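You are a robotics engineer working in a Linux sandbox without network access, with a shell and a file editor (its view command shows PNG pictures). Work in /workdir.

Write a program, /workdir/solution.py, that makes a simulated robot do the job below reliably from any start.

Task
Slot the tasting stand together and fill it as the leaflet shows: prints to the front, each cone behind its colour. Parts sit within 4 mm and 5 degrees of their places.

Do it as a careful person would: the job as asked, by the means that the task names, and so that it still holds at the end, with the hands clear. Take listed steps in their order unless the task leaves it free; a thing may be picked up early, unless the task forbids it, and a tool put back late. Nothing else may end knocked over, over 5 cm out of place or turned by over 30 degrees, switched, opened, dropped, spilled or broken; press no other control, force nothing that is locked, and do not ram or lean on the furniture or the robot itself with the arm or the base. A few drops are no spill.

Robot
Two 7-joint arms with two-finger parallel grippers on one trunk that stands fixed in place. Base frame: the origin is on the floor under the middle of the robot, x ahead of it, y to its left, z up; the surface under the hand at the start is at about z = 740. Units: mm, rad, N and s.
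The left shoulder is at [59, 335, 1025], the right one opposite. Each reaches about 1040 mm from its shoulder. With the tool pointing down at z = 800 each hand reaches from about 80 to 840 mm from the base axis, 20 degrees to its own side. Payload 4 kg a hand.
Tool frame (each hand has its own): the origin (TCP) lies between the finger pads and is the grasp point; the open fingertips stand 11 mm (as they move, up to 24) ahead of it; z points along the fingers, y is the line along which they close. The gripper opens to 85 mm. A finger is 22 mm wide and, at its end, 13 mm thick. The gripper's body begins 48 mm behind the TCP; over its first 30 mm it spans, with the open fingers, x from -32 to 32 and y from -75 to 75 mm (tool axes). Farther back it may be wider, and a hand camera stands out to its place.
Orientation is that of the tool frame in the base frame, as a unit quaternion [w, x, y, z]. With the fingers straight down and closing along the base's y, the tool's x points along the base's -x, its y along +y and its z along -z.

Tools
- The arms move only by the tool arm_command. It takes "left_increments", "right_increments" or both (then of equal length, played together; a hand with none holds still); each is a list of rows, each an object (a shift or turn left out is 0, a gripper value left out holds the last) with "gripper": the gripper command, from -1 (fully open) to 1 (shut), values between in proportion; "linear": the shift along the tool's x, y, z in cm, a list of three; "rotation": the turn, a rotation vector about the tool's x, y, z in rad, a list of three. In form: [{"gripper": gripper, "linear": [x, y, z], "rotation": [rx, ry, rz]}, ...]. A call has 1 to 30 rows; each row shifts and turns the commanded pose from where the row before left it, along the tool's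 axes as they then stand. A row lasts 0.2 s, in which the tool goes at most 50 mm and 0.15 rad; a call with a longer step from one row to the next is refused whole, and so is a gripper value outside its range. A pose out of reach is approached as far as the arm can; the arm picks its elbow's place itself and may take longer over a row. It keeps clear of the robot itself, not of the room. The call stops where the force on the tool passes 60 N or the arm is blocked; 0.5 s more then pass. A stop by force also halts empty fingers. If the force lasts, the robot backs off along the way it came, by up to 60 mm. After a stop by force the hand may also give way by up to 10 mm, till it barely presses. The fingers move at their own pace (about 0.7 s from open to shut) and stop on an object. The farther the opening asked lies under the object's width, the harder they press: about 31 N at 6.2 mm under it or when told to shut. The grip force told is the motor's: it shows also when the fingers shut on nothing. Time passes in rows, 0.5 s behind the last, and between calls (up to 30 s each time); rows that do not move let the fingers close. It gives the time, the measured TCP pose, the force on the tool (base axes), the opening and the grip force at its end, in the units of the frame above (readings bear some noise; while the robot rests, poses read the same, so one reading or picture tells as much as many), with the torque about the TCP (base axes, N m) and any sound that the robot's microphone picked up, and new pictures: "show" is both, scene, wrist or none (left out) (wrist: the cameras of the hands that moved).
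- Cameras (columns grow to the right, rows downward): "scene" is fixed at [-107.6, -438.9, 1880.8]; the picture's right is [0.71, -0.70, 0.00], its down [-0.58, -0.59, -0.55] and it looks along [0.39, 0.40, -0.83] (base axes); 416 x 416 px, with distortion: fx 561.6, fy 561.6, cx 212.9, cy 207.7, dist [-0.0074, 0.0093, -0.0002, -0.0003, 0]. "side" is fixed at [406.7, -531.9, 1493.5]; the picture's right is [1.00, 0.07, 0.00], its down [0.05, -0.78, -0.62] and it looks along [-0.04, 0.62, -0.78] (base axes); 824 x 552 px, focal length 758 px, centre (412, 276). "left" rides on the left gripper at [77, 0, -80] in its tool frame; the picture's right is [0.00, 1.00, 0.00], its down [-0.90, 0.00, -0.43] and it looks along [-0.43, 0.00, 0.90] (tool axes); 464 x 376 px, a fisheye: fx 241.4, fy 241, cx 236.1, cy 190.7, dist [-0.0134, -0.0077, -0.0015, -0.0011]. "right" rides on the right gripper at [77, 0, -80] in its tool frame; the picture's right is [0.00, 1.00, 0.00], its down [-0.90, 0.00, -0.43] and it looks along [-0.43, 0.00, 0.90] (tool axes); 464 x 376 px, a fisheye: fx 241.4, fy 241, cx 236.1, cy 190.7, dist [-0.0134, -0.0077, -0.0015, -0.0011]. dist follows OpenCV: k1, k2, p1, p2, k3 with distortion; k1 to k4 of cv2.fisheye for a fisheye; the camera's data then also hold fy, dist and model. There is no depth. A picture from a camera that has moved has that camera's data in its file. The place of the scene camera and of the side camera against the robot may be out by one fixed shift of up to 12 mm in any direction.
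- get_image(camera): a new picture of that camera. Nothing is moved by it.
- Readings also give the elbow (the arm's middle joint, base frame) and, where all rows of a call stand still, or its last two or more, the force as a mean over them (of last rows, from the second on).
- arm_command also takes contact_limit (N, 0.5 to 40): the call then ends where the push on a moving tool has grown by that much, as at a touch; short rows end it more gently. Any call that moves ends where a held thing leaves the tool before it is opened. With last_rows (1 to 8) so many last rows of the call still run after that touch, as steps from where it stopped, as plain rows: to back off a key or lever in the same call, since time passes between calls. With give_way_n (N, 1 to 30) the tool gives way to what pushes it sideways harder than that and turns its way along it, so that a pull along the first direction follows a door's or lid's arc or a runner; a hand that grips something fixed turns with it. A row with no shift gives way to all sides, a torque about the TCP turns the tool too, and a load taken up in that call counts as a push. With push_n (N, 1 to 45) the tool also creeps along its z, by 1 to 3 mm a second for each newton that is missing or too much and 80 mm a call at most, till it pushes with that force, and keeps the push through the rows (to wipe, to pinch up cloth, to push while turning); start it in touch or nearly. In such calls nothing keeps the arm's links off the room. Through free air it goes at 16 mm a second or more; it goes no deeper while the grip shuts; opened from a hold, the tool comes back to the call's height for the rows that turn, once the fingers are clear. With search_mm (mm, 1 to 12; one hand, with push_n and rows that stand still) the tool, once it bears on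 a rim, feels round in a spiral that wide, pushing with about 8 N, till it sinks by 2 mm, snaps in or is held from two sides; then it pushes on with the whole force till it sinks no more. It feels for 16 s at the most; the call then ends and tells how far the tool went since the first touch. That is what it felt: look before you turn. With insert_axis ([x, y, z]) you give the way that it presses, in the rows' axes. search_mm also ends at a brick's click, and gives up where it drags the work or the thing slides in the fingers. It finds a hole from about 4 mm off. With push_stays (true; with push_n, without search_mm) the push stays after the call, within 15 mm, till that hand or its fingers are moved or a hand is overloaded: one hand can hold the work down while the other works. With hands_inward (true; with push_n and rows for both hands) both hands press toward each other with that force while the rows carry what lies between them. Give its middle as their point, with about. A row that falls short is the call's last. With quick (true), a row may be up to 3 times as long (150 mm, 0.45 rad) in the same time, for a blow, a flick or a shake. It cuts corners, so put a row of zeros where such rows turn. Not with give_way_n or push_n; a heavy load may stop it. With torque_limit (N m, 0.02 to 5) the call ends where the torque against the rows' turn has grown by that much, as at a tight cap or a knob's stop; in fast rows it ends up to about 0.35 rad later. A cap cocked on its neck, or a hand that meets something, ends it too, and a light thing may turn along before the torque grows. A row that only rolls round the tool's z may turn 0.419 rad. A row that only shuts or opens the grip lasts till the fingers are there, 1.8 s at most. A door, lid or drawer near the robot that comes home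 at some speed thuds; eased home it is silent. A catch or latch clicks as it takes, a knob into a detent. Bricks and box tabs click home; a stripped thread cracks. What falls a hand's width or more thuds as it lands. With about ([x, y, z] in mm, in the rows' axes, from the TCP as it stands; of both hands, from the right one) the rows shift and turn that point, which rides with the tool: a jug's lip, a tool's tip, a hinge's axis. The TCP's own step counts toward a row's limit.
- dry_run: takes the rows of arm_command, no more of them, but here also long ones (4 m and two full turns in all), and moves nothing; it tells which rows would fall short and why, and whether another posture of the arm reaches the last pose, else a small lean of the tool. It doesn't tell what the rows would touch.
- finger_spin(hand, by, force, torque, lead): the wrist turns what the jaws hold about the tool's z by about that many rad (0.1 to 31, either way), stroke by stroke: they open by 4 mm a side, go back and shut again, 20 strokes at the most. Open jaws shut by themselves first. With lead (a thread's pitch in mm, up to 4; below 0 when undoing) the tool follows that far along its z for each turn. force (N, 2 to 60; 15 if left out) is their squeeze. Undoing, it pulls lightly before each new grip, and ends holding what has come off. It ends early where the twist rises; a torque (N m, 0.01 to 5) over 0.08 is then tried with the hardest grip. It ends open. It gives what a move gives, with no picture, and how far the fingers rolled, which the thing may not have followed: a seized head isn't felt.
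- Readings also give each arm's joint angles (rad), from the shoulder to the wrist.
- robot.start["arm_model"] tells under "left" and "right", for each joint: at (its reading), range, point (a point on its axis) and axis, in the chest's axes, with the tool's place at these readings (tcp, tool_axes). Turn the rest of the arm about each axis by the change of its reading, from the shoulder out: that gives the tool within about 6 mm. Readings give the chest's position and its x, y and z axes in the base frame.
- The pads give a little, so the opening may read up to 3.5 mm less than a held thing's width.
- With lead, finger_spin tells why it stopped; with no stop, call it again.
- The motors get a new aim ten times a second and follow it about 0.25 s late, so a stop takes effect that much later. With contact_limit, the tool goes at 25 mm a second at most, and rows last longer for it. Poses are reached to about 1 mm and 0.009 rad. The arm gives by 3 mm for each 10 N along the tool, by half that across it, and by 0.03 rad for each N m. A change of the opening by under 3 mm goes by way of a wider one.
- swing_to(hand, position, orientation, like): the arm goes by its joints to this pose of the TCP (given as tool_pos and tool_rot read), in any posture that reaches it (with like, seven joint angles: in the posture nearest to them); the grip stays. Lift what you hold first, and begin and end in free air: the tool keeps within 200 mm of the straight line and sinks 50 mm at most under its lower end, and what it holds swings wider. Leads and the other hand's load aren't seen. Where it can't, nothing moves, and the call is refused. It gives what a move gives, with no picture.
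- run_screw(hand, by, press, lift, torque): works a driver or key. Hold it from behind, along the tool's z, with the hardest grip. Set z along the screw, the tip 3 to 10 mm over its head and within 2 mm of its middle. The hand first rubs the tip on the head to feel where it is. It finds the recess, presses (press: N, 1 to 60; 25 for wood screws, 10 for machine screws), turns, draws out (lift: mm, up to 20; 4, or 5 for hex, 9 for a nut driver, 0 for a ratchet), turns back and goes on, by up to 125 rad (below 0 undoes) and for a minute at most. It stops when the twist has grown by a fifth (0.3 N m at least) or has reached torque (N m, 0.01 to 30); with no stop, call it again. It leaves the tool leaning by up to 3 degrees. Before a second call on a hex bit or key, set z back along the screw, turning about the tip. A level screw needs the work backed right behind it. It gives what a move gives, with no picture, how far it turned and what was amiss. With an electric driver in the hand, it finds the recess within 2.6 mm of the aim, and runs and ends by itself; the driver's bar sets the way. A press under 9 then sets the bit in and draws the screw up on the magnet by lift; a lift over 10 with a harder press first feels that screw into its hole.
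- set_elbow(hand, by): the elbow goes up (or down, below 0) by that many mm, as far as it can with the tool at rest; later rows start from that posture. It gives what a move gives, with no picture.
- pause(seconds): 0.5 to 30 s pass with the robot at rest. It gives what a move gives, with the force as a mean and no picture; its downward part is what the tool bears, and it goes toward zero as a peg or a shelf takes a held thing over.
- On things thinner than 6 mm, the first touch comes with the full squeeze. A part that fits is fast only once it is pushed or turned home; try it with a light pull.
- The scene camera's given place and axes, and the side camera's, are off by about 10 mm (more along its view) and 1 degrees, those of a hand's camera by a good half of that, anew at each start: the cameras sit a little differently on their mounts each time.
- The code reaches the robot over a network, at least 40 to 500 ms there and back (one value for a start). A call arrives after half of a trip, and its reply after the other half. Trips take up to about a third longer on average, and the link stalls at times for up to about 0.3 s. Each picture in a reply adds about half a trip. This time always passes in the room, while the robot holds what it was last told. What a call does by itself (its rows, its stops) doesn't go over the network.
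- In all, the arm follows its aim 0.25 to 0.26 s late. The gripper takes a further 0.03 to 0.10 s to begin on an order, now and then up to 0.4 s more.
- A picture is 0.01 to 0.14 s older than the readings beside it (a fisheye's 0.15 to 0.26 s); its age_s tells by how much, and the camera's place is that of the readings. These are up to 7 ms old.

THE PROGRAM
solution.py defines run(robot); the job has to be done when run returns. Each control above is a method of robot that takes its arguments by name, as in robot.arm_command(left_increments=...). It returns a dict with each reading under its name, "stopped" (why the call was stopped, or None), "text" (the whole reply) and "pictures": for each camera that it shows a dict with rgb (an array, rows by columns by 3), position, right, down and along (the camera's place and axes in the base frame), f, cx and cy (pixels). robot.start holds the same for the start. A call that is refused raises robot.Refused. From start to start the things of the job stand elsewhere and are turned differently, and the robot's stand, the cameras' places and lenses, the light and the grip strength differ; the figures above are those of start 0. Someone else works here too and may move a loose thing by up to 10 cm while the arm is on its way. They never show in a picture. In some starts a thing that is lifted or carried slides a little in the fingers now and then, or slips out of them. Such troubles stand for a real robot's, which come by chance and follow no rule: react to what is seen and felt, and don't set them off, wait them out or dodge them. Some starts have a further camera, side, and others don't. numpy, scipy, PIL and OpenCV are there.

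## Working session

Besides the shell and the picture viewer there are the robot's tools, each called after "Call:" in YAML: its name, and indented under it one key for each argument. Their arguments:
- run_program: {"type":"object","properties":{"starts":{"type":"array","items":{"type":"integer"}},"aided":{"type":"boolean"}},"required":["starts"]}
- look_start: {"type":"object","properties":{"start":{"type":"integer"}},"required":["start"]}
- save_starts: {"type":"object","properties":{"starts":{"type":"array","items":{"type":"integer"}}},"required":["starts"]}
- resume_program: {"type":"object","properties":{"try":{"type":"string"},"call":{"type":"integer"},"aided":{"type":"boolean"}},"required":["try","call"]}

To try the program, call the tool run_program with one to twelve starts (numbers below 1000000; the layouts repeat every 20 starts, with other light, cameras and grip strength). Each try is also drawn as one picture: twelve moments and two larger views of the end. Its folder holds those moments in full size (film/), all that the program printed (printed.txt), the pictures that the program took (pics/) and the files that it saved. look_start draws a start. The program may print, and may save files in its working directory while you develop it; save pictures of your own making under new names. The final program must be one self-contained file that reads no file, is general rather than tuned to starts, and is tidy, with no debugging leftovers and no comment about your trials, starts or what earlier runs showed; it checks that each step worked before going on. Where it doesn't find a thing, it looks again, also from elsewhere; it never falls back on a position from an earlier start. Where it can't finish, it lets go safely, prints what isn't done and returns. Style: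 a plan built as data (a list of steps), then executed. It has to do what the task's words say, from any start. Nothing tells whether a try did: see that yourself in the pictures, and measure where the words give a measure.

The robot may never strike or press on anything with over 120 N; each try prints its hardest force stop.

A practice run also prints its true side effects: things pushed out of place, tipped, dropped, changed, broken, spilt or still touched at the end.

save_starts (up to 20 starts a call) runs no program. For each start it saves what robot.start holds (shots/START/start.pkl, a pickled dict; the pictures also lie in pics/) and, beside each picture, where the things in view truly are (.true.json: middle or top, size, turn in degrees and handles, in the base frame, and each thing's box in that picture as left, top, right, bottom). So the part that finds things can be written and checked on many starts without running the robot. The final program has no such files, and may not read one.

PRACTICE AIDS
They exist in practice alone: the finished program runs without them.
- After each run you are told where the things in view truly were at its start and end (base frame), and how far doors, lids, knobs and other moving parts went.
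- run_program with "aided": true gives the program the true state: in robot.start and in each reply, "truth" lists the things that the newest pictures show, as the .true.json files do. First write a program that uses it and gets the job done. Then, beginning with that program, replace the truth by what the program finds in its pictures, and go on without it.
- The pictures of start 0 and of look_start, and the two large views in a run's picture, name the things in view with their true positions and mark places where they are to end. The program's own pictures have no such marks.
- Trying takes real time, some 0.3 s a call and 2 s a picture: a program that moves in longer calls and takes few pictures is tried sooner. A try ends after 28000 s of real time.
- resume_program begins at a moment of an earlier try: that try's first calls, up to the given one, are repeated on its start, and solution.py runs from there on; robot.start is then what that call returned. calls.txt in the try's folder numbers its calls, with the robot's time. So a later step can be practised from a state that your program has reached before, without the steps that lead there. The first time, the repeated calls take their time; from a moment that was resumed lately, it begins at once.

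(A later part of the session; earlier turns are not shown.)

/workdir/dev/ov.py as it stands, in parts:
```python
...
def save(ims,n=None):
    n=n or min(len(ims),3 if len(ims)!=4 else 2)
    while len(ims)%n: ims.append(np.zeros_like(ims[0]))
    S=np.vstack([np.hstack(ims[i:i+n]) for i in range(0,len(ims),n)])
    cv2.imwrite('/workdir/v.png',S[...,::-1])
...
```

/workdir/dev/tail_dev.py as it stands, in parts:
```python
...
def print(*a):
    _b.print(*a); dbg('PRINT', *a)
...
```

Call:
run_program:
  starts: [93,94,95,96,97,98,99,100,107,111,102,103]

```text
start 93: the program ran to its end; ended at 865 s after 342 calls; force stops 0; side effects: none; picture: runs/046_start93/film.png
truly, at the start (base frame, mm): stand plinth middle [553.0, -5.0, 752.0], turned -90.0 degrees; side board middle [562.0, 300.0, 795.0], turned -88.0 degrees; side board middle [604.0, 301.0, 795.0], turned -88.0 degrees; label rail middle [520.0, 299.0, 771.0], turned -88.0 degrees; sign board middle [646.0, 302.0, 813.0], turned -88.0 degrees; cone shelf middle [368.0, 283.0, 757.0], turned -83.0 degrees; red sample cone middle [542.0, -275.0, 806.0], turned -84.0 degrees; yellow sample cone middle [391.0, -291.0, 806.0], turned -84.0 degrees; green sample cone middle [618.0, -266.0, 806.0], turned -84.0 degrees; blue sample cone middle [467.0, -283.0, 806.0], turned -84.0 degrees; toothpick pot middle [353.0, 22.0, 769.0], turned 137.0 degrees; shelf rest middle [368.0, 283.0, 747.0], turned -83.0 degrees; cone carrier middle [504.0, -279.0, 782.0], turned -84.0 degrees; board rest middle [583.0, 300.0, 752.0], turned -88.0 degrees; burnt heating bar middle [386.0, -445.0, 756.0], turned -90.0 degrees; leaflet middle [786.0, -2.0, 873.0], turned -89.0 degrees
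truly, at the end (base frame, mm): stand plinth middle [552.0, -5.0, 752.0], turned -90.0 degrees; side board middle [570.0, -119.0, 798.0], turned 0.0 degrees; side board middle [571.0, 110.0, 798.0], turned 0.0 degrees; label rail middle [520.0, -4.0, 824.0], turned -90.0 degrees; sign board middle [620.0, -5.0, 866.0], turned -90.0 degrees; cone shelf middle [571.0, -5.0, 842.0], turned -90.0 degrees; red sample cone middle [571.0, 75.0, 826.0], turned 15.0 degrees; yellow sample cone middle [571.0, 22.0, 826.0], turned 136.0 degrees; green sample cone middle [571.0, -31.0, 826.0], turned 30.0 degrees; blue sample cone middle [571.0, -84.0, 826.0], turned 30.0 degrees; toothpick pot middle [487.0, -74.0, 777.0], turned -88.0 degrees; pink snack pot middle [380.0, 610.0, 765.0], turned -88.0 degrees; red snack pot middle [380.0, 723.0, 765.0], turned -87.0 degrees; red scrap tray middle [389.0, -725.0, 751.0], turned -90.0 degrees; seed jar middle [421.0, 500.0, 763.0], turned -90.0 degrees; press arm middle [566.0, -595.0, 827.0], turned -90.0 degrees
The stand is built and filled.

start 94: the program ran to its end; ended at 964 s after 364 calls; force stops 0; side effects: none; picture: runs/046_start94/film.png
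truly, at the start (base frame, mm): stand plinth middle [450.0, -17.0, 752.0], turned -93.0 degrees; side board middle [453.0, 283.0, 795.0], turned -101.0 degrees; side board middle [494.0, 275.0, 795.0], turned -101.0 degrees; label rail middle [411.0, 291.0, 771.0], turned -101.0 degrees; sign board middle [535.0, 268.0, 813.0], turned -101.0 degrees; cone shelf middle [270.0, 205.0, 757.0], turned -96.0 degrees; red sample cone middle [466.0, -249.0, 806.0], turned -79.0 degrees; yellow sample cone middle [316.0, -277.0, 806.0], turned -79.0 degrees; green sample cone middle [540.0, -235.0, 806.0], turned -79.0 degrees; blue sample cone middle [391.0, -263.0, 806.0], turned -79.0 degrees; toothpick pot middle [287.0, 8.0, 769.0], turned -93.0 degrees; cone carrier middle [428.0, -256.0, 782.0], turned -79.0 degrees; leaflet middle [695.0, -20.0, 873.0], turned -90.0 degrees; board rest middle [473.0, 279.0, 752.0], turned -101.0 degrees; shelf rest middle [270.0, 205.0, 747.0], turned -96.0 degrees
truly, at the end (base frame, mm): stand plinth middle [451.0, -16.0, 752.0], turned -94.0 degrees; side board middle [461.0, -132.0, 798.0], turned 176.0 degrees; side board middle [477.0, 97.0, 798.0], turned 176.0 degrees; label rail middle [419.0, -15.0, 824.0], turned -94.0 degrees; sign board middle [519.0, -21.0, 866.0], turned -94.0 degrees; cone shelf middle [469.0, -18.0, 842.0], turned -94.0 degrees; red sample cone middle [474.0, 61.0, 826.0], turned -48.0 degrees; yellow sample cone middle [471.0, 10.0, 826.0], turned 102.0 degrees; green sample cone middle [467.0, -44.0, 826.0], turned 26.0 degrees; blue sample cone middle [463.0, -97.0, 826.0], turned 41.0 degrees; toothpick pot middle [382.0, -82.0, 777.0], turned 39.0 degrees; press arm middle [466.0, -595.0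, 827.0], turned -90.0 degrees; pink snack pot middle [280.0, 610.0, 765.0], turned -88.0 degrees; red snack pot middle [280.0, 722.0, 765.0], turned -87.0 degrees; cloth cover middle [466.0, -610.0, 798.0], turned -90.0 degrees; teal snack pot middle [393.0, 609.0, 765.0], turned -94.0 degrees
The stand is built and filled.

start 95: the program ran to its end; ended at 892 s after 343 calls; force stops 0; side effects: none; picture: runs/046_start95/film.png
truly, at the start (base frame, mm): stand plinth middle [463.0, -10.0, 752.0], turned -88.0 degrees; side board middle [419.0, 277.0, 795.0], turned -91.0 degrees; side board middle [461.0, 277.0, 795.0], turned -91.0 degrees; label rail middle [377.0, 278.0, 771.0], turned -91.0 degrees; sign board middle [503.0, 276.0, 813.0], turned -91.0 degrees; cone shelf middle [300.0, 295.0, 757.0], turned -86.0 degrees; red sample cone middle [445.0, -228.0, 806.0], turned -77.0 degrees; yellow sample cone middle [296.0, -261.0, 806.0], turned -77.0 degrees; green sample cone middle [519.0, -211.0, 806.0], turned -77.0 degrees; blue sample cone middle [370.0, -244.0, 806.0], turned -77.0 degrees; toothpick pot middle [310.0, 0.0, 769.0], turned 57.0 degrees; board rest middle [440.0, 277.0, 752.0], turned -91.0 degrees; cone carrier middle [407.0, -236.0, 782.0], turned -77.0 degrees; leaflet middle [701.0, -22.0, 873.0], turned -91.0 degrees; shelf rest middle [300.0, 295.0, 747.0], turned -86.0 degrees; cover knob middle [506.0, 500.0, 753.0], turned 90.0 degrees
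truly, at the end (base frame, mm): stand plinth middle [464.0, -10.0, 752.0], turned -88.0 degrees; side board middle [487.0, -124.0, 798.0], turned 2.0 degrees; side board middle [477.0, 106.0, 798.0], turned 2.0 degrees; label rail middle [432.0, -11.0, 824.0], turned -88.0 degrees; sign board middle [532.0, -7.0, 866.0], turned -87.0 degrees; cone shelf middle [483.0, -9.0, 842.0], turned 92.0 degrees; red sample cone middle [479.0, 71.0, 826.0], turned -43.0 degrees; yellow sample cone middle [481.0, 17.0, 826.0], turned 93.0 degrees; green sample cone middle [483.0, -35.0, 826.0], turned 32.0 degrees; blue sample cone middle [486.0, -88.0, 826.0], turned 18.0 degrees; toothpick pot middle [402.0, -83.0, 777.0], turned -166.0 degrees; press arm middle [466.0, -595.0, 827.0], turned -90.0 degrees; pink snack pot middle [280.0, 610.0, 765.0], turned -88.0 degrees; red snack pot middle [280.0, 723.0, 765.0], turned -87.0 degrees; cloth cover middle [466.0, -610.0, 798.0], turned -90.0 degrees; teal snack pot middle [393.0, 610.0, 765.0], turned -94.0 degrees
The stand is built and filled.

start 96: the program ran to its end; ended at 1048 s after 371 calls; force stops 0; side effects: none; picture: runs/046_start96/film.png
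truly, at the start (base frame, mm): stand plinth middle [594.0, -20.0, 752.0], turned -32.0 degrees; side board middle [613.0, 311.0, 795.0], turned -81.0 degrees; side board middle [654.0, 318.0, 795.0], turned -81.0 degrees; label rail middle [571.0, 304.0, 771.0], turned -81.0 degrees; sign board middle [696.0, 325.0, 813.0], turned -81.0 degrees; cone shelf middle [473.0, 292.0, 757.0], turned -89.0 degrees; red sample cone middle [625.0, -245.0, 806.0], turned -90.0 degrees; yellow sample cone middle [473.0, -245.0, 806.0], turned -90.0 degrees; green sample cone middle [701.0, -245.0, 806.0], turned -90.0 degrees; blue sample cone middle [549.0, -245.0, 806.0], turned -90.0 degrees; toothpick pot middle [445.0, -342.0, 769.0], turned -176.0 degrees; shelf rest middle [473.0, 292.0, 747.0], turned -89.0 degrees; cone carrier middle [587.0, -245.0, 782.0], turned -90.0 degrees; board rest middle [634.0, 315.0, 752.0], turned -81.0 degrees; burnt heating bar middle [486.0, -445.0, 756.0], turned -90.0 degrees; card rest middle [486.0, -445.0, 746.0], turned -90.0 degrees
truly, at the end (base frame, mm): stand plinth middle [594.0, -20.0, 752.0], turned -32.0 degrees; side board middle [701.0, -64.0, 798.0], turned -122.0 degrees; side board middle [506.0, 57.0, 798.0], turned 58.0 degrees; label rail middle [577.0, -46.0, 824.0], turned -32.0 degrees; sign board middle [630.0, 39.0, 866.0], turned -32.0 degrees; cone shelf middle [604.0, -3.0, 842.0], turned -32.0 degrees; red sample cone middle [536.0, 38.0, 826.0], turned 13.0 degrees; yellow sample cone middle [581.0, 11.0, 826.0], turned 88.0 degrees; green sample cone middle [626.0, -18.0, 826.0], turned -2.0 degrees; blue sample cone middle [672.0, -45.0, 826.0], turned 29.0 degrees; toothpick pot middle [618.0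, -112.0, 777.0], turned -27.0 degrees; pink snack pot middle [480.0, 610.0, 765.0], turned -88.0 degrees; red snack pot middle [480.0, 723.0, 765.0], turned -87.0 degrees; red scrap tray middle [489.0, -725.0, 751.0], turned -90.0 degrees; seed jar middle [521.0, 500.0, 763.0], turned -90.0 degrees; blue snack pot middle [480.0, 834.0, 765.0], turned -94.0 degrees
The stand is built and filled.

start 97: the program ran to its end; ended at 901 s after 355 calls; force stops 0; side effects: none; picture: runs/046_start97/film.png
truly, at the start (base frame, mm): stand plinth middle [458.0, -7.0, 752.0], turned -89.0 degrees; side board middle [418.0, 291.0, 795.0], turned -93.0 degrees; side board middle [460.0, 288.0, 795.0], turned -93.0 degrees; label rail middle [376.0, 293.0, 771.0], turned -93.0 degrees; sign board middle [502.0, 286.0, 813.0], turned -93.0 degrees; cone shelf middle [259.0, 257.0, 757.0], turned -97.0 degrees; red sample cone middle [412.0, -252.0, 806.0], turned -107.0 degrees; yellow sample cone middle [266.0, -208.0, 806.0], turned -107.0 degrees; green sample cone middle [484.0, -274.0, 806.0], turned -107.0 degrees; blue sample cone middle [339.0, -230.0, 806.0], turned -107.0 degrees; toothpick pot middle [328.0, 75.0, 769.0], turned -49.0 degrees; cone carrier middle [375.0, -241.0, 782.0], turned -107.0 degrees; board rest middle [439.0, 289.0, 752.0], turned -93.0 degrees; leaflet middle [676.0, -28.0, 873.0], turned -89.0 degrees; shelf rest middle [259.0, 257.0, 747.0], turned -97.0 degrees; cover knob middle [506.0, 500.0, 753.0], turned 90.0 degrees
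truly, at the end (base frame, mm): stand plinth middle [459.0, -7.0, 752.0], turned -89.0 degrees; side board middle [480.0, -121.0, 798.0], turned -179.0 degrees; side board middle [474.0, 109.0, 798.0], turned -179.0 degrees; label rail middle [427.0, -8.0, 824.0], turned -89.0 degrees; sign board middle [527.0, -5.0, 866.0], turned -89.0 degrees; cone shelf middle [477.0, -7.0, 842.0], turned -89.0 degrees; red sample cone middle [475.0, 73.0, 826.0], turned -89.0 degrees; yellow sample cone middle [477.0, 19.0, 826.0], turned -92.0 degrees; green sample cone middle [478.0, -33.0, 825.0], turned -95.0 degrees; blue sample cone middle [480.0, -87.0, 826.0], turned 16.0 degrees; toothpick pot middle [395.0, -79.0, 777.0], turned -93.0 degrees; press arm middle [466.0, -595.0, 827.0], turned -90.0 degrees; pink snack pot middle [280.0, 610.0, 765.0], turned -88.0 degrees; cloth cover middle [466.0, -610.0, 798.0], turned -90.0 degrees; red snack pot middle [280.0, 723.0, 765.0], turned -87.0 degrees; teal snack pot middle [393.0, 610.0, 765.0], turned -94.0 degrees
The stand is built and filled.

start 98: the program ran to its end; ended at 1046 s after 336 calls; force stops 0; side effects: none; picture: runs/046_start98/film.png
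truly, at the start (base frame, mm): stand plinth middle [458.0, 31.0, 752.0], turned 81.0 degrees; side board middle [456.0, 350.0, 795.0], turned -98.0 degrees; side board middle [498.0, 344.0, 795.0], turned -98.0 degrees; label rail middle [415.0, 356.0, 771.0], turned -98.0 degrees; sign board middle [540.0, 338.0, 813.0], turned -98.0 degrees; cone shelf middle [296.0, 331.0, 757.0], turned -105.0 degrees; red sample cone middle [411.0, -200.0, 806.0], turned -94.0 degrees; yellow sample cone middle [259.0, -189.0, 806.0], turned -94.0 degrees; green sample cone middle [486.0, -205.0, 806.0], turned -94.0 degrees; blue sample cone middle [335.0, -195.0, 806.0], turned -94.0 degrees; toothpick pot middle [240.0, 34.0, 769.0], turned 78.0 degrees; cone carrier middle [373.0, -197.0, 782.0], turned -94.0 degrees; board rest middle [477.0, 347.0, 752.0], turned -98.0 degrees; shelf rest middle [296.0, 331.0, 747.0], turned -105.0 degrees; leaflet middle [694.0, -3.0, 873.0], turned -90.0 degrees; burnt heating bar middle [286.0, -395.0, 756.0], turned -90.0 degrees
truly, at the end (base frame, mm): stand plinth middle [458.0, 30.0, 752.0], turned 81.0 degrees; side board middle [423.0, -81.0, 798.0], turned 171.0 degrees; side board middle [457.0, 147.0, 798.0], turned 171.0 degrees; label rail middle [489.0, 26.0, 824.0], turned 81.0 degrees; sign board middle [391.0, 41.0, 866.0], turned 81.0 degrees; cone shelf middle [440.0, 33.0, 842.0], turned -99.0 degrees; red sample cone middle [428.0, -46.0, 826.0], turned 66.0 degrees; yellow sample cone middle [435.0, 6.0, 826.0], turned -143.0 degrees; green sample cone middle [443.0, 59.0, 826.0], turned -99.0 degrees; blue sample cone middle [451.0, 111.0, 826.0], turned -68.0 degrees; toothpick pot middle [533.0, 89.0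, 777.0], turned -156.0 degrees; press arm middle [466.0, -545.0, 827.0], turned -90.0 degrees; pink snack pot middle [280.0, 660.0, 765.0], turned -88.0 degrees; seed jar middle [321.0, 550.0, 763.0], turned -90.0 degrees; red scrap tray middle [289.0, -675.0, 751.0], turned -90.0 degrees; teal snack pot middle [393.0, 659.0, 765.0], turned -94.0 degrees
The stand is built and filled.

start 99: the program ran to its end; ended at 916 s after 326 calls; force stops 0; side effects: none; picture: runs/046_start99/film.png
truly, at the start (base frame, mm): stand plinth middle [537.0, -20.0, 752.0], turned -90.0 degrees; side board middle [534.0, 323.0, 795.0], turned -90.0 degrees; side board middle [576.0, 323.0, 795.0], turned -90.0 degrees; label rail middle [492.0, 323.0, 771.0], turned -90.0 degrees; sign board middle [618.0, 323.0, 813.0], turned -90.0 degrees; cone shelf middle [362.0, 298.0, 757.0], turned -95.0 degrees; red sample cone middle [523.0, -271.0, 806.0], turned -92.0 degrees; yellow sample cone middle [371.0, -264.0, 806.0], turned -92.0 degrees; green sample cone middle [599.0, -274.0, 806.0], turned -92.0 degrees; blue sample cone middle [447.0, -268.0, 806.0], turned -92.0 degrees; toothpick pot middle [653.0, -192.0, 769.0], turned -179.0 degrees; cone carrier middle [485.0, -269.0, 782.0], turned -92.0 degrees; shelf rest middle [362.0, 298.0, 747.0], turned -95.0 degrees; burnt heating bar middle [386.0, -445.0, 756.0], turned -90.0 degrees; board rest middle [555.0, 323.0, 752.0], turned -90.0 degrees; card rest middle [386.0, -445.0, 746.0], turned -90.0 degrees
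truly, at the end (base frame, mm): stand plinth middle [537.0, -20.0, 752.0], turned -90.0 degrees; side board middle [556.0, -135.0, 798.0], turned 180.0 degrees; side board middle [556.0, 95.0, 798.0], turned -180.0 degrees; label rail middle [506.0, -20.0, 824.0], turned -90.0 degrees; sign board middle [606.0, -20.0, 866.0], turned -90.0 degrees; cone shelf middle [556.0, -20.0, 842.0], turned -90.0 degrees; red sample cone middle [556.0, 60.0, 826.0], turned -45.0 degrees; yellow sample cone middle [555.0, 7.0, 826.0], turned 15.0 degrees; green sample cone middle [556.0, -46.0, 826.0], turned 15.0 degrees; blue sample cone middle [556.0, -99.0, 826.0], turned 1.0 degrees; toothpick pot middle [472.0, -90.0, 777.0], turned 104.0 degrees; pink snack pot middle [380.0, 610.0, 765.0], turned -88.0 degrees; red snack pot middle [380.0, 722.0, 765.0], turned -87.0 degrees; red scrap tray middle [389.0, -725.0, 751.0], turned -90.0 degrees; seed jar middle [421.0, 500.0, 763.0], turned -90.0 degrees; press arm middle [566.0, -595.0, 827.0], turned -90.0 degrees
The stand is built and filled.

start 100: the program ran to its end; ended at 895 s after 337 calls; force stops 0; side effects: none; picture: runs/046_start100/film.png
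truly, at the start (base frame, mm): stand plinth middle [402.0, -9.0, 752.0], turned -92.0 degrees; side board middle [446.0, 304.0, 795.0], turned -75.0 degrees; side board middle [487.0, 315.0, 795.0], turned -75.0 degrees; label rail middle [406.0, 293.0, 771.0], turned -75.0 degrees; sign board middle [528.0, 326.0, 813.0], turned -75.0 degrees; cone shelf middle [260.0, 316.0, 757.0], turned -86.0 degrees; red sample cone middle [451.0, -218.0, 806.0], turned -83.0 degrees; yellow sample cone middle [300.0, -237.0, 806.0], turned -83.0 degrees; green sample cone middle [526.0, -209.0, 806.0], turned -83.0 degrees; blue sample cone middle [375.0, -227.0, 806.0], turned -83.0 degrees; toothpick pot middle [529.0, -5.0, 769.0], turned -116.0 degrees; board rest middle [467.0, 310.0, 752.0], turned -75.0 degrees; cone carrier middle [413.0, -223.0, 782.0], turned -83.0 degrees; shelf rest middle [260.0, 316.0, 747.0], turned -86.0 degrees; cover knob middle [506.0, 500.0, 753.0], turned 90.0 degrees; jar lid middle [421.0, 500.0, 746.0], turned 90.0 degrees
truly, at the end (base frame, mm): stand plinth middle [402.0, -9.0, 752.0], turned -91.0 degrees; side board middle [417.0, -125.0, 798.0], turned -2.0 degrees; side board middle [424.0, 105.0, 798.0], turned -2.0 degrees; label rail middle [371.0, -9.0, 824.0], turned -92.0 degrees; sign board middle [470.0, -12.0, 866.0], turned -92.0 degrees; cone shelf middle [420.0, -10.0, 842.0], turned -92.0 degrees; red sample cone middle [422.0, 69.0, 826.0], turned -47.0 degrees; yellow sample cone middle [421.0, 16.0, 826.0], turned 89.0 degrees; green sample cone middle [419.0, -38.0, 826.0], turned 14.0 degrees; blue sample cone middle [417.0, -89.0, 826.0], turned 43.0 degrees; toothpick pot middle [334.0, -78.0, 777.0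], turned 48.0 degrees; press arm middle [466.0, -595.0, 827.0], turned -90.0 degrees; pink snack pot middle [280.0, 610.0, 765.0], turned -88.0 degrees; cloth cover middle [466.0, -610.0, 798.0], turned -90.0 degrees; red snack pot middle [280.0, 723.0, 765.0], turned -87.0 degrees; teal snack pot middle [393.0, 610.0, 765.0], turned -94.0 degrees
The stand is built and filled.

start 107: the program ran to its end; ended at 906 s after 343 calls; force stops 0; side effects: none; picture: runs/046_start107/film.png
truly, at the start (base frame, mm): stand plinth middle [516.0, 11.0, 752.0], turned -92.0 degrees; side board middle [503.0, 361.0, 795.0], turned -98.0 degrees; side board middle [545.0, 355.0, 795.0], turned -98.0 degrees; label rail middle [462.0, 367.0, 771.0], turned -98.0 degrees; sign board middle [586.0, 350.0, 813.0], turned -98.0 degrees; cone shelf middle [315.0, 297.0, 757.0], turned -99.0 degrees; red sample cone middle [460.0, -223.0, 806.0], turned -85.0 degrees; yellow sample cone middle [309.0, -236.0, 806.0], turned -85.0 degrees; green sample cone middle [536.0, -216.0, 806.0], turned -85.0 degrees; blue sample cone middle [385.0, -230.0, 806.0], turned -85.0 degrees; toothpick pot middle [307.0, -3.0, 769.0], turned -169.0 degrees; cone carrier middle [423.0, -226.0, 782.0], turned -85.0 degrees; shelf rest middle [315.0, 297.0, 747.0], turned -99.0 degrees; leaflet middle [738.0, 4.0, 873.0], turned -92.0 degrees; board rest middle [524.0, 358.0, 752.0], turned -98.0 degrees; thumb nut middle [516.0, -444.0, 803.0], turned -90.0 degrees
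truly, at the end (base frame, mm): stand plinth middle [515.0, 12.0, 752.0], turned -92.0 degrees; side board middle [530.0, -103.0, 798.0], turned -2.0 degrees; side board middle [539.0, 126.0, 798.0], turned 178.0 degrees; label rail middle [484.0, 13.0, 824.0], turned -92.0 degrees; sign board middle [584.0, 10.0, 866.0], turned -92.0 degrees; cone shelf middle [534.0, 11.0, 842.0], turned -92.0 degrees; red sample cone middle [537.0, 91.0, 826.0], turned -47.0 degrees; yellow sample cone middle [535.0, 38.0, 826.0], turned 43.0 degrees; green sample cone middle [533.0, -15.0, 826.0], turned 13.0 degrees; blue sample cone middle [531.0, -68.0, 826.0], turned -3.0 degrees; toothpick pot middle [447.0, -55.0, 777.0], turned -36.0 degrees; pink snack pot middle [330.0, 660.0, 765.0], turned -88.0 degrees; seed jar middle [371.0, 550.0, 763.0], turned -90.0 degrees; red scrap tray middle [339.0, -675.0, 751.0], turned -90.0 degrees; press arm middle [516.0, -545.0, 827.0], turned -90.0 degrees; red snack pot middle [330.0, 772.0, 765.0], turned -87.0 degrees
The stand is built and filled.

start 111: the program ran to its end; ended at 953 s after 331 calls; force stops 0; side effects: none; picture: runs/046_start111/film.png
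truly, at the start (base frame, mm): stand plinth middle [414.0, -80.0, 752.0], turned 146.0 degrees; side board middle [437.0, 246.0, 795.0], turned -100.0 degrees; side board middle [478.0, 239.0, 795.0], turned -100.0 degrees; label rail middle [395.0, 253.0, 771.0], turned -100.0 degrees; sign board middle [520.0, 232.0, 813.0], turned -100.0 degrees; cone shelf middle [271.0, 249.0, 757.0], turned -86.0 degrees; red sample cone middle [439.0, -285.0, 806.0], turned -90.0 degrees; yellow sample cone middle [287.0, -285.0, 806.0], turned -90.0 degrees; green sample cone middle [515.0, -285.0, 806.0], turned -90.0 degrees; blue sample cone middle [363.0, -285.0, 806.0], turned -90.0 degrees; toothpick pot middle [399.0, -414.0, 769.0], turned -33.0 degrees; cone carrier middle [401.0, -285.0, 782.0], turned -90.0 degrees; press arm middle [466.0, -645.0, 827.0], turned -90.0 degrees; burnt heating bar middle [286.0, -495.0, 756.0], turned -90.0 degrees; board rest middle [458.0, 243.0, 752.0], turned -100.0 degrees; card rest middle [286.0, -495.0, 746.0], turned -90.0 degrees
truly, at the end (base frame, mm): stand plinth middle [414.0, -80.0, 752.0], turned 146.0 degrees; side board middle [499.0, -160.0, 798.0], turned 56.0 degrees; side board middle [309.0, -31.0, 798.0], turned -124.0 degrees; label rail middle [432.0, -54.0, 824.0], turned 146.0 degrees; sign board middle [376.0, -137.0, 866.0], turned 146.0 degrees; cone shelf middle [404.0, -95.0, 842.0], turned -34.0 degrees; red sample cone middle [470.0, -140.0, 826.0], turned 11.0 degrees; yellow sample cone middle [426.0, -110.0, 826.0], turned -49.0 degrees; green sample cone middle [383.0, -81.0, 826.0], turned 86.0 degrees; blue sample cone middle [339.0, -51.0, 826.0], turned 41.0 degrees; toothpick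 pot middle [393.0, 14.0, 777.0], turned 113.0 degrees; press arm middle [466.0, -645.0, 827.0], turned -90.0 degrees; red snack pot middle [280.0, 673.0, 765.0], turned -87.0 degrees; cloth cover middle [466.0, -660.0, 798.0], turned -90.0 degrees; pink snack pot middle [280.0, 560.0, 765.0], turned -88.0 degrees; teal snack pot middle [393.0, 560.0, 765.0], turned -94.0 degrees
The stand is built and filled.

start 102: the program ran to its end; ended at 911 s after 345 calls; force stops 0; side effects: none; picture: runs/046_start102/film.png
truly, at the start (base frame, mm): stand plinth middle [403.0, -38.0, 752.0], turned -88.0 degrees; side board middle [416.0, 313.0, 795.0], turned -101.0 degrees; side board middle [458.0, 305.0, 795.0], turned -101.0 degrees; label rail middle [375.0, 320.0, 771.0], turned -101.0 degrees; sign board middle [499.0, 297.0, 813.0], turned -101.0 degrees; cone shelf middle [256.0, 296.0, 757.0], turned -89.0 degrees; red sample cone middle [439.0, -255.0, 806.0], turned -94.0 degrees; yellow sample cone middle [288.0, -244.0, 806.0], turned -94.0 degrees; green sample cone middle [515.0, -261.0, 806.0], turned -94.0 degrees; blue sample cone middle [364.0, -250.0, 806.0], turned -94.0 degrees; toothpick pot middle [274.0, -112.0, 769.0], turned 26.0 degrees; board rest middle [437.0, 309.0, 752.0], turned -101.0 degrees; leaflet middle [679.0, -125.0, 873.0], turned -86.0 degrees; cone carrier middle [402.0, -253.0, 782.0], turned -94.0 degrees; shelf rest middle [256.0, 296.0, 747.0], turned -89.0 degrees; cover knob middle [506.0, 500.0, 753.0], turned 90.0 degrees
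truly, at the end (base frame, mm): stand plinth middle [403.0, -38.0, 752.0], turned -88.0 degrees; side board middle [425.0, -153.0, 798.0], turned 2.0 degrees; side board middle [418.0, 77.0, 798.0], turned 2.0 degrees; label rail middle [371.0, -40.0, 824.0], turned -88.0 degrees; sign board middle [472.0, -36.0, 866.0], turned -88.0 degrees; cone shelf middle [422.0, -38.0, 842.0], turned -88.0 degrees; red sample cone middle [419.0, 42.0, 826.0], turned -87.0 degrees; yellow sample cone middle [421.0, -12.0, 826.0], turned 47.0 degrees; green sample cone middle [422.0, -65.0, 826.0], turned -88.0 degrees; blue sample cone middle [424.0, -119.0, 826.0], turned 2.0 degrees; toothpick pot middle [340.0, -110.0, 777.0], turned 117.0 degrees; press arm middle [466.0, -595.0, 827.0], turned -90.0 degrees; pink snack pot middle [280.0, 610.0, 765.0], turned -88.0 degrees; red snack pot middle [280.0, 723.0, 765.0], turned -87.0 degrees; cloth cover middle [466.0, -610.0, 798.0], turned -90.0 degrees; teal snack pot middle [393.0, 610.0, 765.0], turned -94.0 degrees
The stand is built and filled.

start 103: the program ran to its end; ended at 1238 s after 464 calls; force stops 0; side effects: none; picture: runs/046_start103/film.png
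truly, at the start (base frame, mm): stand plinth middle [580.0, -62.0, 752.0], turned -86.0 degrees; side board middle [571.0, 259.0, 795.0], turned -83.0 degrees; side board middle [612.0, 265.0, 795.0], turned -83.0 degrees; label rail middle [529.0, 254.0, 771.0], turned -83.0 degrees; sign board middle [654.0, 270.0, 813.0], turned -83.0 degrees; cone shelf middle [429.0, 227.0, 757.0], turned -87.0 degrees; red sample cone middle [596.0, -308.0, 806.0], turned -98.0 degrees; yellow sample cone middle [446.0, -288.0, 806.0], turned -98.0 degrees; green sample cone middle [672.0, -318.0, 806.0], turned -98.0 degrees; blue sample cone middle [521.0, -298.0, 806.0], turned -98.0 degrees; toothpick pot middle [391.0, -54.0, 769.0], turned -167.0 degrees; cone carrier middle [559.0, -303.0, 782.0], turned -98.0 degrees; shelf rest middle [429.0, 227.0, 747.0], turned -87.0 degrees; burnt heating bar middle [436.0, -495.0, 756.0], turned -90.0 degrees; card rest middle [436.0, -495.0, 746.0], turned -90.0 degrees; thumb nut middle [616.0, -544.0, 803.0], turned -90.0 degrees
truly, at the end (base frame, mm): stand plinth middle [579.0, -61.0, 752.0], turned -86.0 degrees; side board middle [605.0, -175.0, 798.0], turned -176.0 degrees; side board middle [589.0, 55.0, 798.0], turned 4.0 degrees; label rail middle [547.0, -63.0, 824.0], turned -86.0 degrees; sign board middle [647.0, -57.0, 866.0], turned -86.0 degrees; cone shelf middle [598.0, -60.0, 842.0], turned 94.0 degrees; red sample cone middle [591.0, 20.0, 826.0], turned -106.0 degrees; yellow sample cone middle [596.0, -34.0, 826.0], turned -87.0 degrees; green sample cone middle [599.0, -87.0, 826.0], turned -176.0 degrees; blue sample cone middle [603.0, -139.0, 826.0], turned -101.0 degrees; toothpick pot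 middle [518.0, -135.0, 777.0], turned -104.0 degrees; red snack pot middle [430.0, 673.0, 765.0], turned -87.0 degrees; pink snack pot middle [430.0, 560.0, 765.0], turned -88.0 degrees; burnt heating bar middle [436.0, -495.0, 756.0], turned -90.0 degrees; red scrap tray middle [439.0, -775.0, 751.0], turned -90.0 degrees; card rest middle [436.0, -495.0, 746.0], turned -90.0 degrees
Trying the front side board again: the front side board doesn't sit right.
The stand is built and filled.
```

```bash
cd /workdir/dev; cat measure.py; python3 measure.py <<'EOF'
93|552 -5 752 -90|570 -119 798 0|571 110 798 0|520 -4 824 -90|620 -5 866 -90|571 -5 842 -90|571 75 826 15|571 22 826 136|571 -31 826 30|571 -84 826 30|487 -74 777 -88
94|451 -16 752 -94|461 -132 798 176|477 97 798 176|419 -15 824 -94|519 -21 866 -94|469 -18 842 -94|474 61 826 0|471 10 826 0|467 -44 826 0|463 -97 826 0|382 -82 777 0
95|464 -10 752 -88|487 -124 798 2|477 106 798 2|432 -11 824 -88|532 -7 866 -87|483 -9 842 92|479 71 826 0|481 17 826 0|483 -35 826 0|486 -88 826 0|402 -83 777 0
96|594 -20 752 -32|701 -64 798 -122|506 57 798 58|577 -46 824 -32|630 39 866 -32|604 -3 842 -32|536 38 826 0|581 11 826 0|626 -18 826 0|672 -45 826 0|618 -112 777 0
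97|459 -7 752 -89|480 -121 798 -179|474 109 798 -179|427 -8 824 -89|527 -5 866 -89|477 -7 842 -89|475 73 826 0|477 19 826 0|478 -33 825 0|480 -87 826 0|395 -79 777 0
98|458 30 752 81|423 -81 798 171|457 147 798 171|489 26 824 81|391 41 866 81|440 33 842 -99|428 -46 826 0|435 6 826 0|443 59 826 0|451 111 826 0|533 89 777 0
99|537 -20 752 -90|556 -135 798 180|556 95 798 -180|506 -20 824 -90|606 -20 866 -90|556 -20 842 -90|556 60 826 0|555 7 826 0|556 -46 826 0|556 -99 826 0|472 -90 777 0
100|402 -9 752 -91|417 -125 798 -2|424 105 798 -2|371 -9 824 -92|470 -12 866 -92|420 -10 842 -92|422 69 826 0|421 16 826 0|419 -38 826 0|417 -89 826 0|334 -78 777 0
107|515 12 752 -92|530 -103 798 -2|539 126 798 178|484 13 824 -92|584 10 866 -92|534 11 842 -92|537 91 826 0|535 38 826 0|533 -15 826 0|531 -68 826 0|447 -55 777 0
111|414 -80 752 146|499 -160 798 56|309 -31 798 -124|432 -54 824 146|376 -137 866 146|404 -95 842 -34|470 -140 826 0|426 -110 826 0|383 -81 826 0|339 -51 826 0|393 14 777 0
102|403 -38 752 -88|425 -153 798 2|418 77 798 2|371 -40 824 -88|472 -36 866 -88|422 -38 842 -88|419 42 826 0|421 -12 826 0|422 -65 826 0|424 -119 826 0|340 -110 777 0
103|579 -61 752 -86|605 -175 798 -176|589 55 798 4|547 -63 824 -86|647 -57 866 -86|598 -60 842 94|591 20 826 0|596 -34 826 0|599 -87 826 0|603 -139 826 0|518 -135 777 0
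EOF
ls ../runs/046_start103 ../runs/046_start103/pics | head -60; cat ../runs/046_start103/printed.txt; sed -n 1,140p ../runs/046_start103/calls.txt | cut -c1-170
```

```text
import numpy as np, sys
# plinth x y turn | side x y z turn (2) | rail | sign | shelf | red yellow green blue xyz | pot xyz
NAMES='side side rail sign shelf red yellow green blue pot'.split()
def check(start, rows):
    (px,py,_,pt),parts=rows[0],rows[1:]
    c,s=np.cos(np.radians(pt)),np.sin(np.radians(pt))
    want={'rail':(0,-31.5,824),'sign':(0,68.5,866),'shelf':(0,18.5,842),'red':(-79.5,18.5,826),'yellow':(-26.5,18.5,826),'green':(26.5,18.5,826),'blue':(79.5,18.5,826),'pot':(70,-65.7,777)}
    out=[]
    for n,p in zip(NAMES,parts):
        dx,dy=p[0]-px,p[1]-py; x,y=c*dx+s*dy,-s*dx+c*dy
        w=(np.sign(x)*115,18.5,798) if n=='side' else want[n]
        d=np.linalg.norm(np.array([x,y,p[2]])-w)
        a=0
        if n in('rail','sign'): a=abs((p[3]-pt+180)%360-180)
        if n=='shelf': a=abs((p[3]-pt+90)%180-90)
        if n=='side': a=abs((p[3]-pt-90+90)%180-90)
        out.append((d,a,n))
    print(start,'worst %.1f mm (%s), %.0f deg'%(max(out)[0],max(out)[2],max(o[1] for o in out)))
for line in sys.stdin:
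    if line.strip():
        k,*r=line.split('|'); check(k.strip(),[[float(v) for v in x.split()] for x in r])
93 worst 1.2 mm (pot), 0 deg
94 worst 1.6 mm (pot), 0 deg
95 worst 1.5 mm (side), 1 deg
96 worst 1.6 mm (blue), 0 deg
97 worst 1.6 mm (side), 0 deg
98 worst 1.3 mm (side), 0 deg
99 worst 0.7 mm (red), 0 deg
100 worst 2.4 mm (green), 1 deg
107 worst 1.5 mm (side), 0 deg
111 worst 1.4 mm (green), 0 deg
102 worst 2.2 mm (blue), 0 deg
103 worst 1.0 mm (red), 0 deg
../runs/046_start103:
calls.txt
film
film.png
pics
printed.txt
solution.py

../runs/046_start103/pics:
000_left.json
000_left.png
000_right.json
000_right.png
000_scene.json
000_scene.png
000_side.json
000_side.png
004_left.json
004_left.png
007_right.json
007_right.png
014_left.json
014_left.png
017_left.json
017_left.png
020_left.json
020_left.png
022_left.json
022_left.png
025_left.json
025_left.png
033_right.json
033_right.png
037_right.json
037_right.png
040_right.json
040_right.png
042_right.json
042_right.png
045_right.json
045_right.png
050_left.json
050_left.png
054_left.json
054_left.png
056_left.json
056_left.png
070_left.json
070_left.png
071_right.json
071_right.png
078_left.json
078_left.png
079_right.json
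079_right.png
083_left.json
083_left.png
084_right.json
084_right.png
092_left.json
Trying the front side board again: the front side board doesn't sit right.
The stand is built and filled.
1 1.2 s arm_command
2 2.5 s arm_command
3 4.4 s arm_command
4 5.7 s arm_command
5 8.3 s arm_command
6 9.6 s arm_command
7 17.6 s arm_command
8 18.9 s arm_command
9 21.3 s swing_to
10 24.9 s arm_command
11 26.3 s arm_command
12 31.3 s arm_command
13 32.7 s arm_command
14 37.2 s arm_command
15 38.5 s arm_command
16 41.6 s arm_command
17 42.9 s arm_command
18 47.2 s arm_command
19 48.5 s arm_command
20 55.5 s arm_command
21 59.7 s swing_to
22 66.7 s arm_command
23 68.3 s arm_command
24 69.7 s arm_command
25 77.0 s arm_command
26 80.1 s arm_command
27 81.4 s arm_command
28 85.9 s arm_command
29 87.2 s arm_command
30 90.1 s arm_command
31 91.4 s arm_command
32 96.7 s arm_command
33 98.0 s arm_command
34 135.2 s arm_command
35 136.8 s arm_command
36 138.1 s arm_command
37 140.6 s arm_command
38 144.6 s arm_command
39 145.9 s arm_command
40 148.7 s arm_command
41 150.1 s arm_command
42 152.6 s arm_command
43 154.1 s arm_command
44 155.7 s arm_command
45 159.6 s arm_command
46 162.4 s arm_command
47 165.4 s arm_command
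48 173.4 s arm_command
49 179.7 s arm_command
50 185.0 s arm_command
51 186.3 s arm_command
52 187.9 s arm_command
53 192.0 s arm_command
54 193.6 s arm_command
55 195.1 s arm_command
56 196.7 s arm_command
57 198.2 s arm_command
58 199.5 s arm_command
59 201.1 s arm_command
60 204.1 s arm_command
61 205.8 s arm_command
62 207.2 s arm_command
63 208.8 s arm_command
64 210.8 s arm_command
65 212.3 s arm_command
66 213.9 s arm_command
67 215.4 s arm_command
68 218.4 s arm_command
69 220.4 s arm_command
70 221.8 s arm_command
71 223.3 s arm_command
72 226.9 s arm_command
73 228.4 s arm_command
74 230.0 s arm_command
75 231.6 s arm_command
76 233.1 s arm_command
77 234.4 s arm_command
78 235.9 s arm_command
79 239.3 s arm_command
80 242.6 s arm_command
81 244.5 s arm_command
82 245.8 s arm_command
83 247.3 s arm_command
84 250.9 s arm_command
85 252.5 s arm_command
86 254.0 s arm_command
87 255.6 s arm_command
88 257.1 s arm_command
89 258.4 s arm_command
90 260.0 s arm_command
91 262.2 s arm_command
92 263.7 s arm_command
93 265.3 s arm_command
94 266.8 s arm_command
95 270.1 s arm_command
96 272.1 s arm_command
97 273.4 s arm_command
98 274.9 s arm_command
99 278.5 s arm_command
100 280.0 s arm_command
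101 281.5 s arm_command
102 283.1 s arm_command
103 284.6 s arm_command
104 285.9 s arm_command
105 287.4 s arm_command
106 291.0 s arm_command
107 292.6 s arm_command
108 294.1 s arm_command
109 295.6 s arm_command
110 298.5 s arm_command
111 300.4 s arm_command
112 301.7 s arm_command
113 303.3 s arm_command
114 307.0 s arm_command
115 308.6 s arm_command
116 310.1 s arm_command
117 311.8 s arm_command
118 313.3 s arm_command
119 314.6 s arm_command
120 316.1 s arm_command
121 319.9 s arm_command
122 321.4 s arm_command
123 323.0 s arm_command
124 324.5 s arm_command
125 327.6 s arm_command
126 329.6 s arm_command
127 330.9 s arm_command
128 332.5 s arm_command
129 337.5 s arm_command
130 339.1 s arm_command
131 340.6 s arm_command
132 342.1 s arm_command
133 343.7 s arm_command
134 345.0 s arm_command
135 346.6 s arm_command
136 349.8 s arm_command
137 351.3 s arm_command
138 353.9 s arm_command
139 355.7 s arm_command
140 357.1 s arm_command
```

View /workdir/runs/046_start103/film.png

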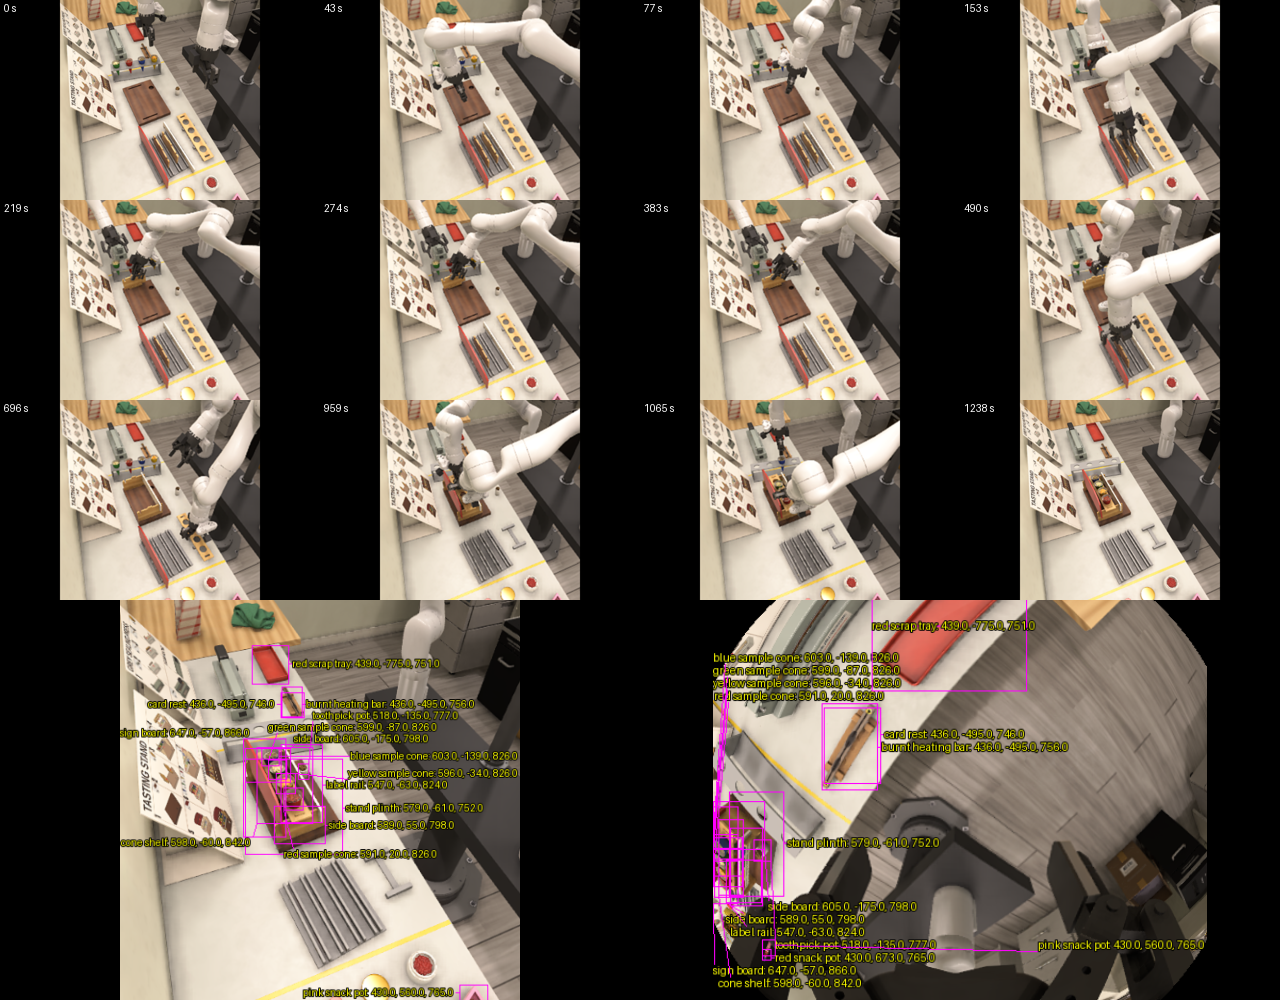

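```bash
cd /workdir/runs/046_start103; ls pics | grep png | tr '\n' ' ' | cut -c1-2200; python3 - <<'EOF'
from PIL import Image, ImageDraw
import glob,os
fs=sorted(glob.glob('pics/*.png'))
fs=[f for f in fs if 70<=int(os.path.basename(f)[:3])<=200]
print(len(fs))
sel=fs[:4]+fs[8:10]+fs[-14:]
W,H=464,376
im=Image.new('RGB',(W*4,H*((len(sel)+3)//4)))
for i,f in enumerate(sel):
    p=Image.open(f).convert('RGB'); ImageDraw.Draw(p).text((4,4),os.path.basename(f),fill='yellow'); im.paste(p,(W*(i%4),H*(i//4)))
im.save('/tmp/s103.png')
EOF
```

```text
000_left.png 000_right.png 000_scene.png 000_side.png 004_left.png 007_right.png 014_left.png 017_left.png 020_left.png 022_left.png 025_left.png 033_right.png 037_right.png 040_right.png 042_right.png 045_right.png 050_left.png 054_left.png 056_left.png 070_left.png 071_right.png 078_left.png 079_right.png 083_left.png 084_right.png 092_left.png 093_right.png 100_left.png 101_right.png 106_left.png 107_right.png 113_left.png 115_right.png 122_left.png 124_right.png 130_left.png 131_right.png 139_left.png 140_right.png 147_left.png 148_right.png 156_left.png 157_right.png 164_left.png 165_right.png 170_left.png 171_right.png 179_left.png 180_right.png 187_left.png 188_right.png 192_left.png 193_right.png 203_right.png 205_right.png 208_right.png 211_right.png 214_left.png 216_left.png 231_left.png 232_right.png 234_left.png 235_right.png 243_left.png 244_right.png 252_left.png 253_right.png 257_left.png 259_left.png 270_left.png 271_right.png 274_left.png 275_right.png 285_left.png 286_right.png 289_left.png 291_left.png 301_left.png 302_right.png 305_left.png 306_right.png 316_left.png 317_right.png 320_left.png 328_left.png 330_right.png 334_left.png 335_right.png 341_left.png 342_right.png 347_right.png 349_right.png 364_right.png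 365_left.png 368_right.png 369_left.png 380_right.png 381_left.png 384_right.png 386_right.png 394_right.png 395_left.png 398_right.png 399_left.png 411_right.png 412_left.png 414_right.png 416_right.png 426_right.png 427_left.png 430_right.png 431_left.png 443_right.png 444_left.png 447_right.png 449_right.png 459_right.png 460_left.png 463_right.png 464_left.png 479_right.png 480_left.png 483_right.png 486_right.png 494_right.png 495_left.png 497_right.png 498_left.png 506_right.png 507_left.png 510_right.png 513_right.png 
34
```

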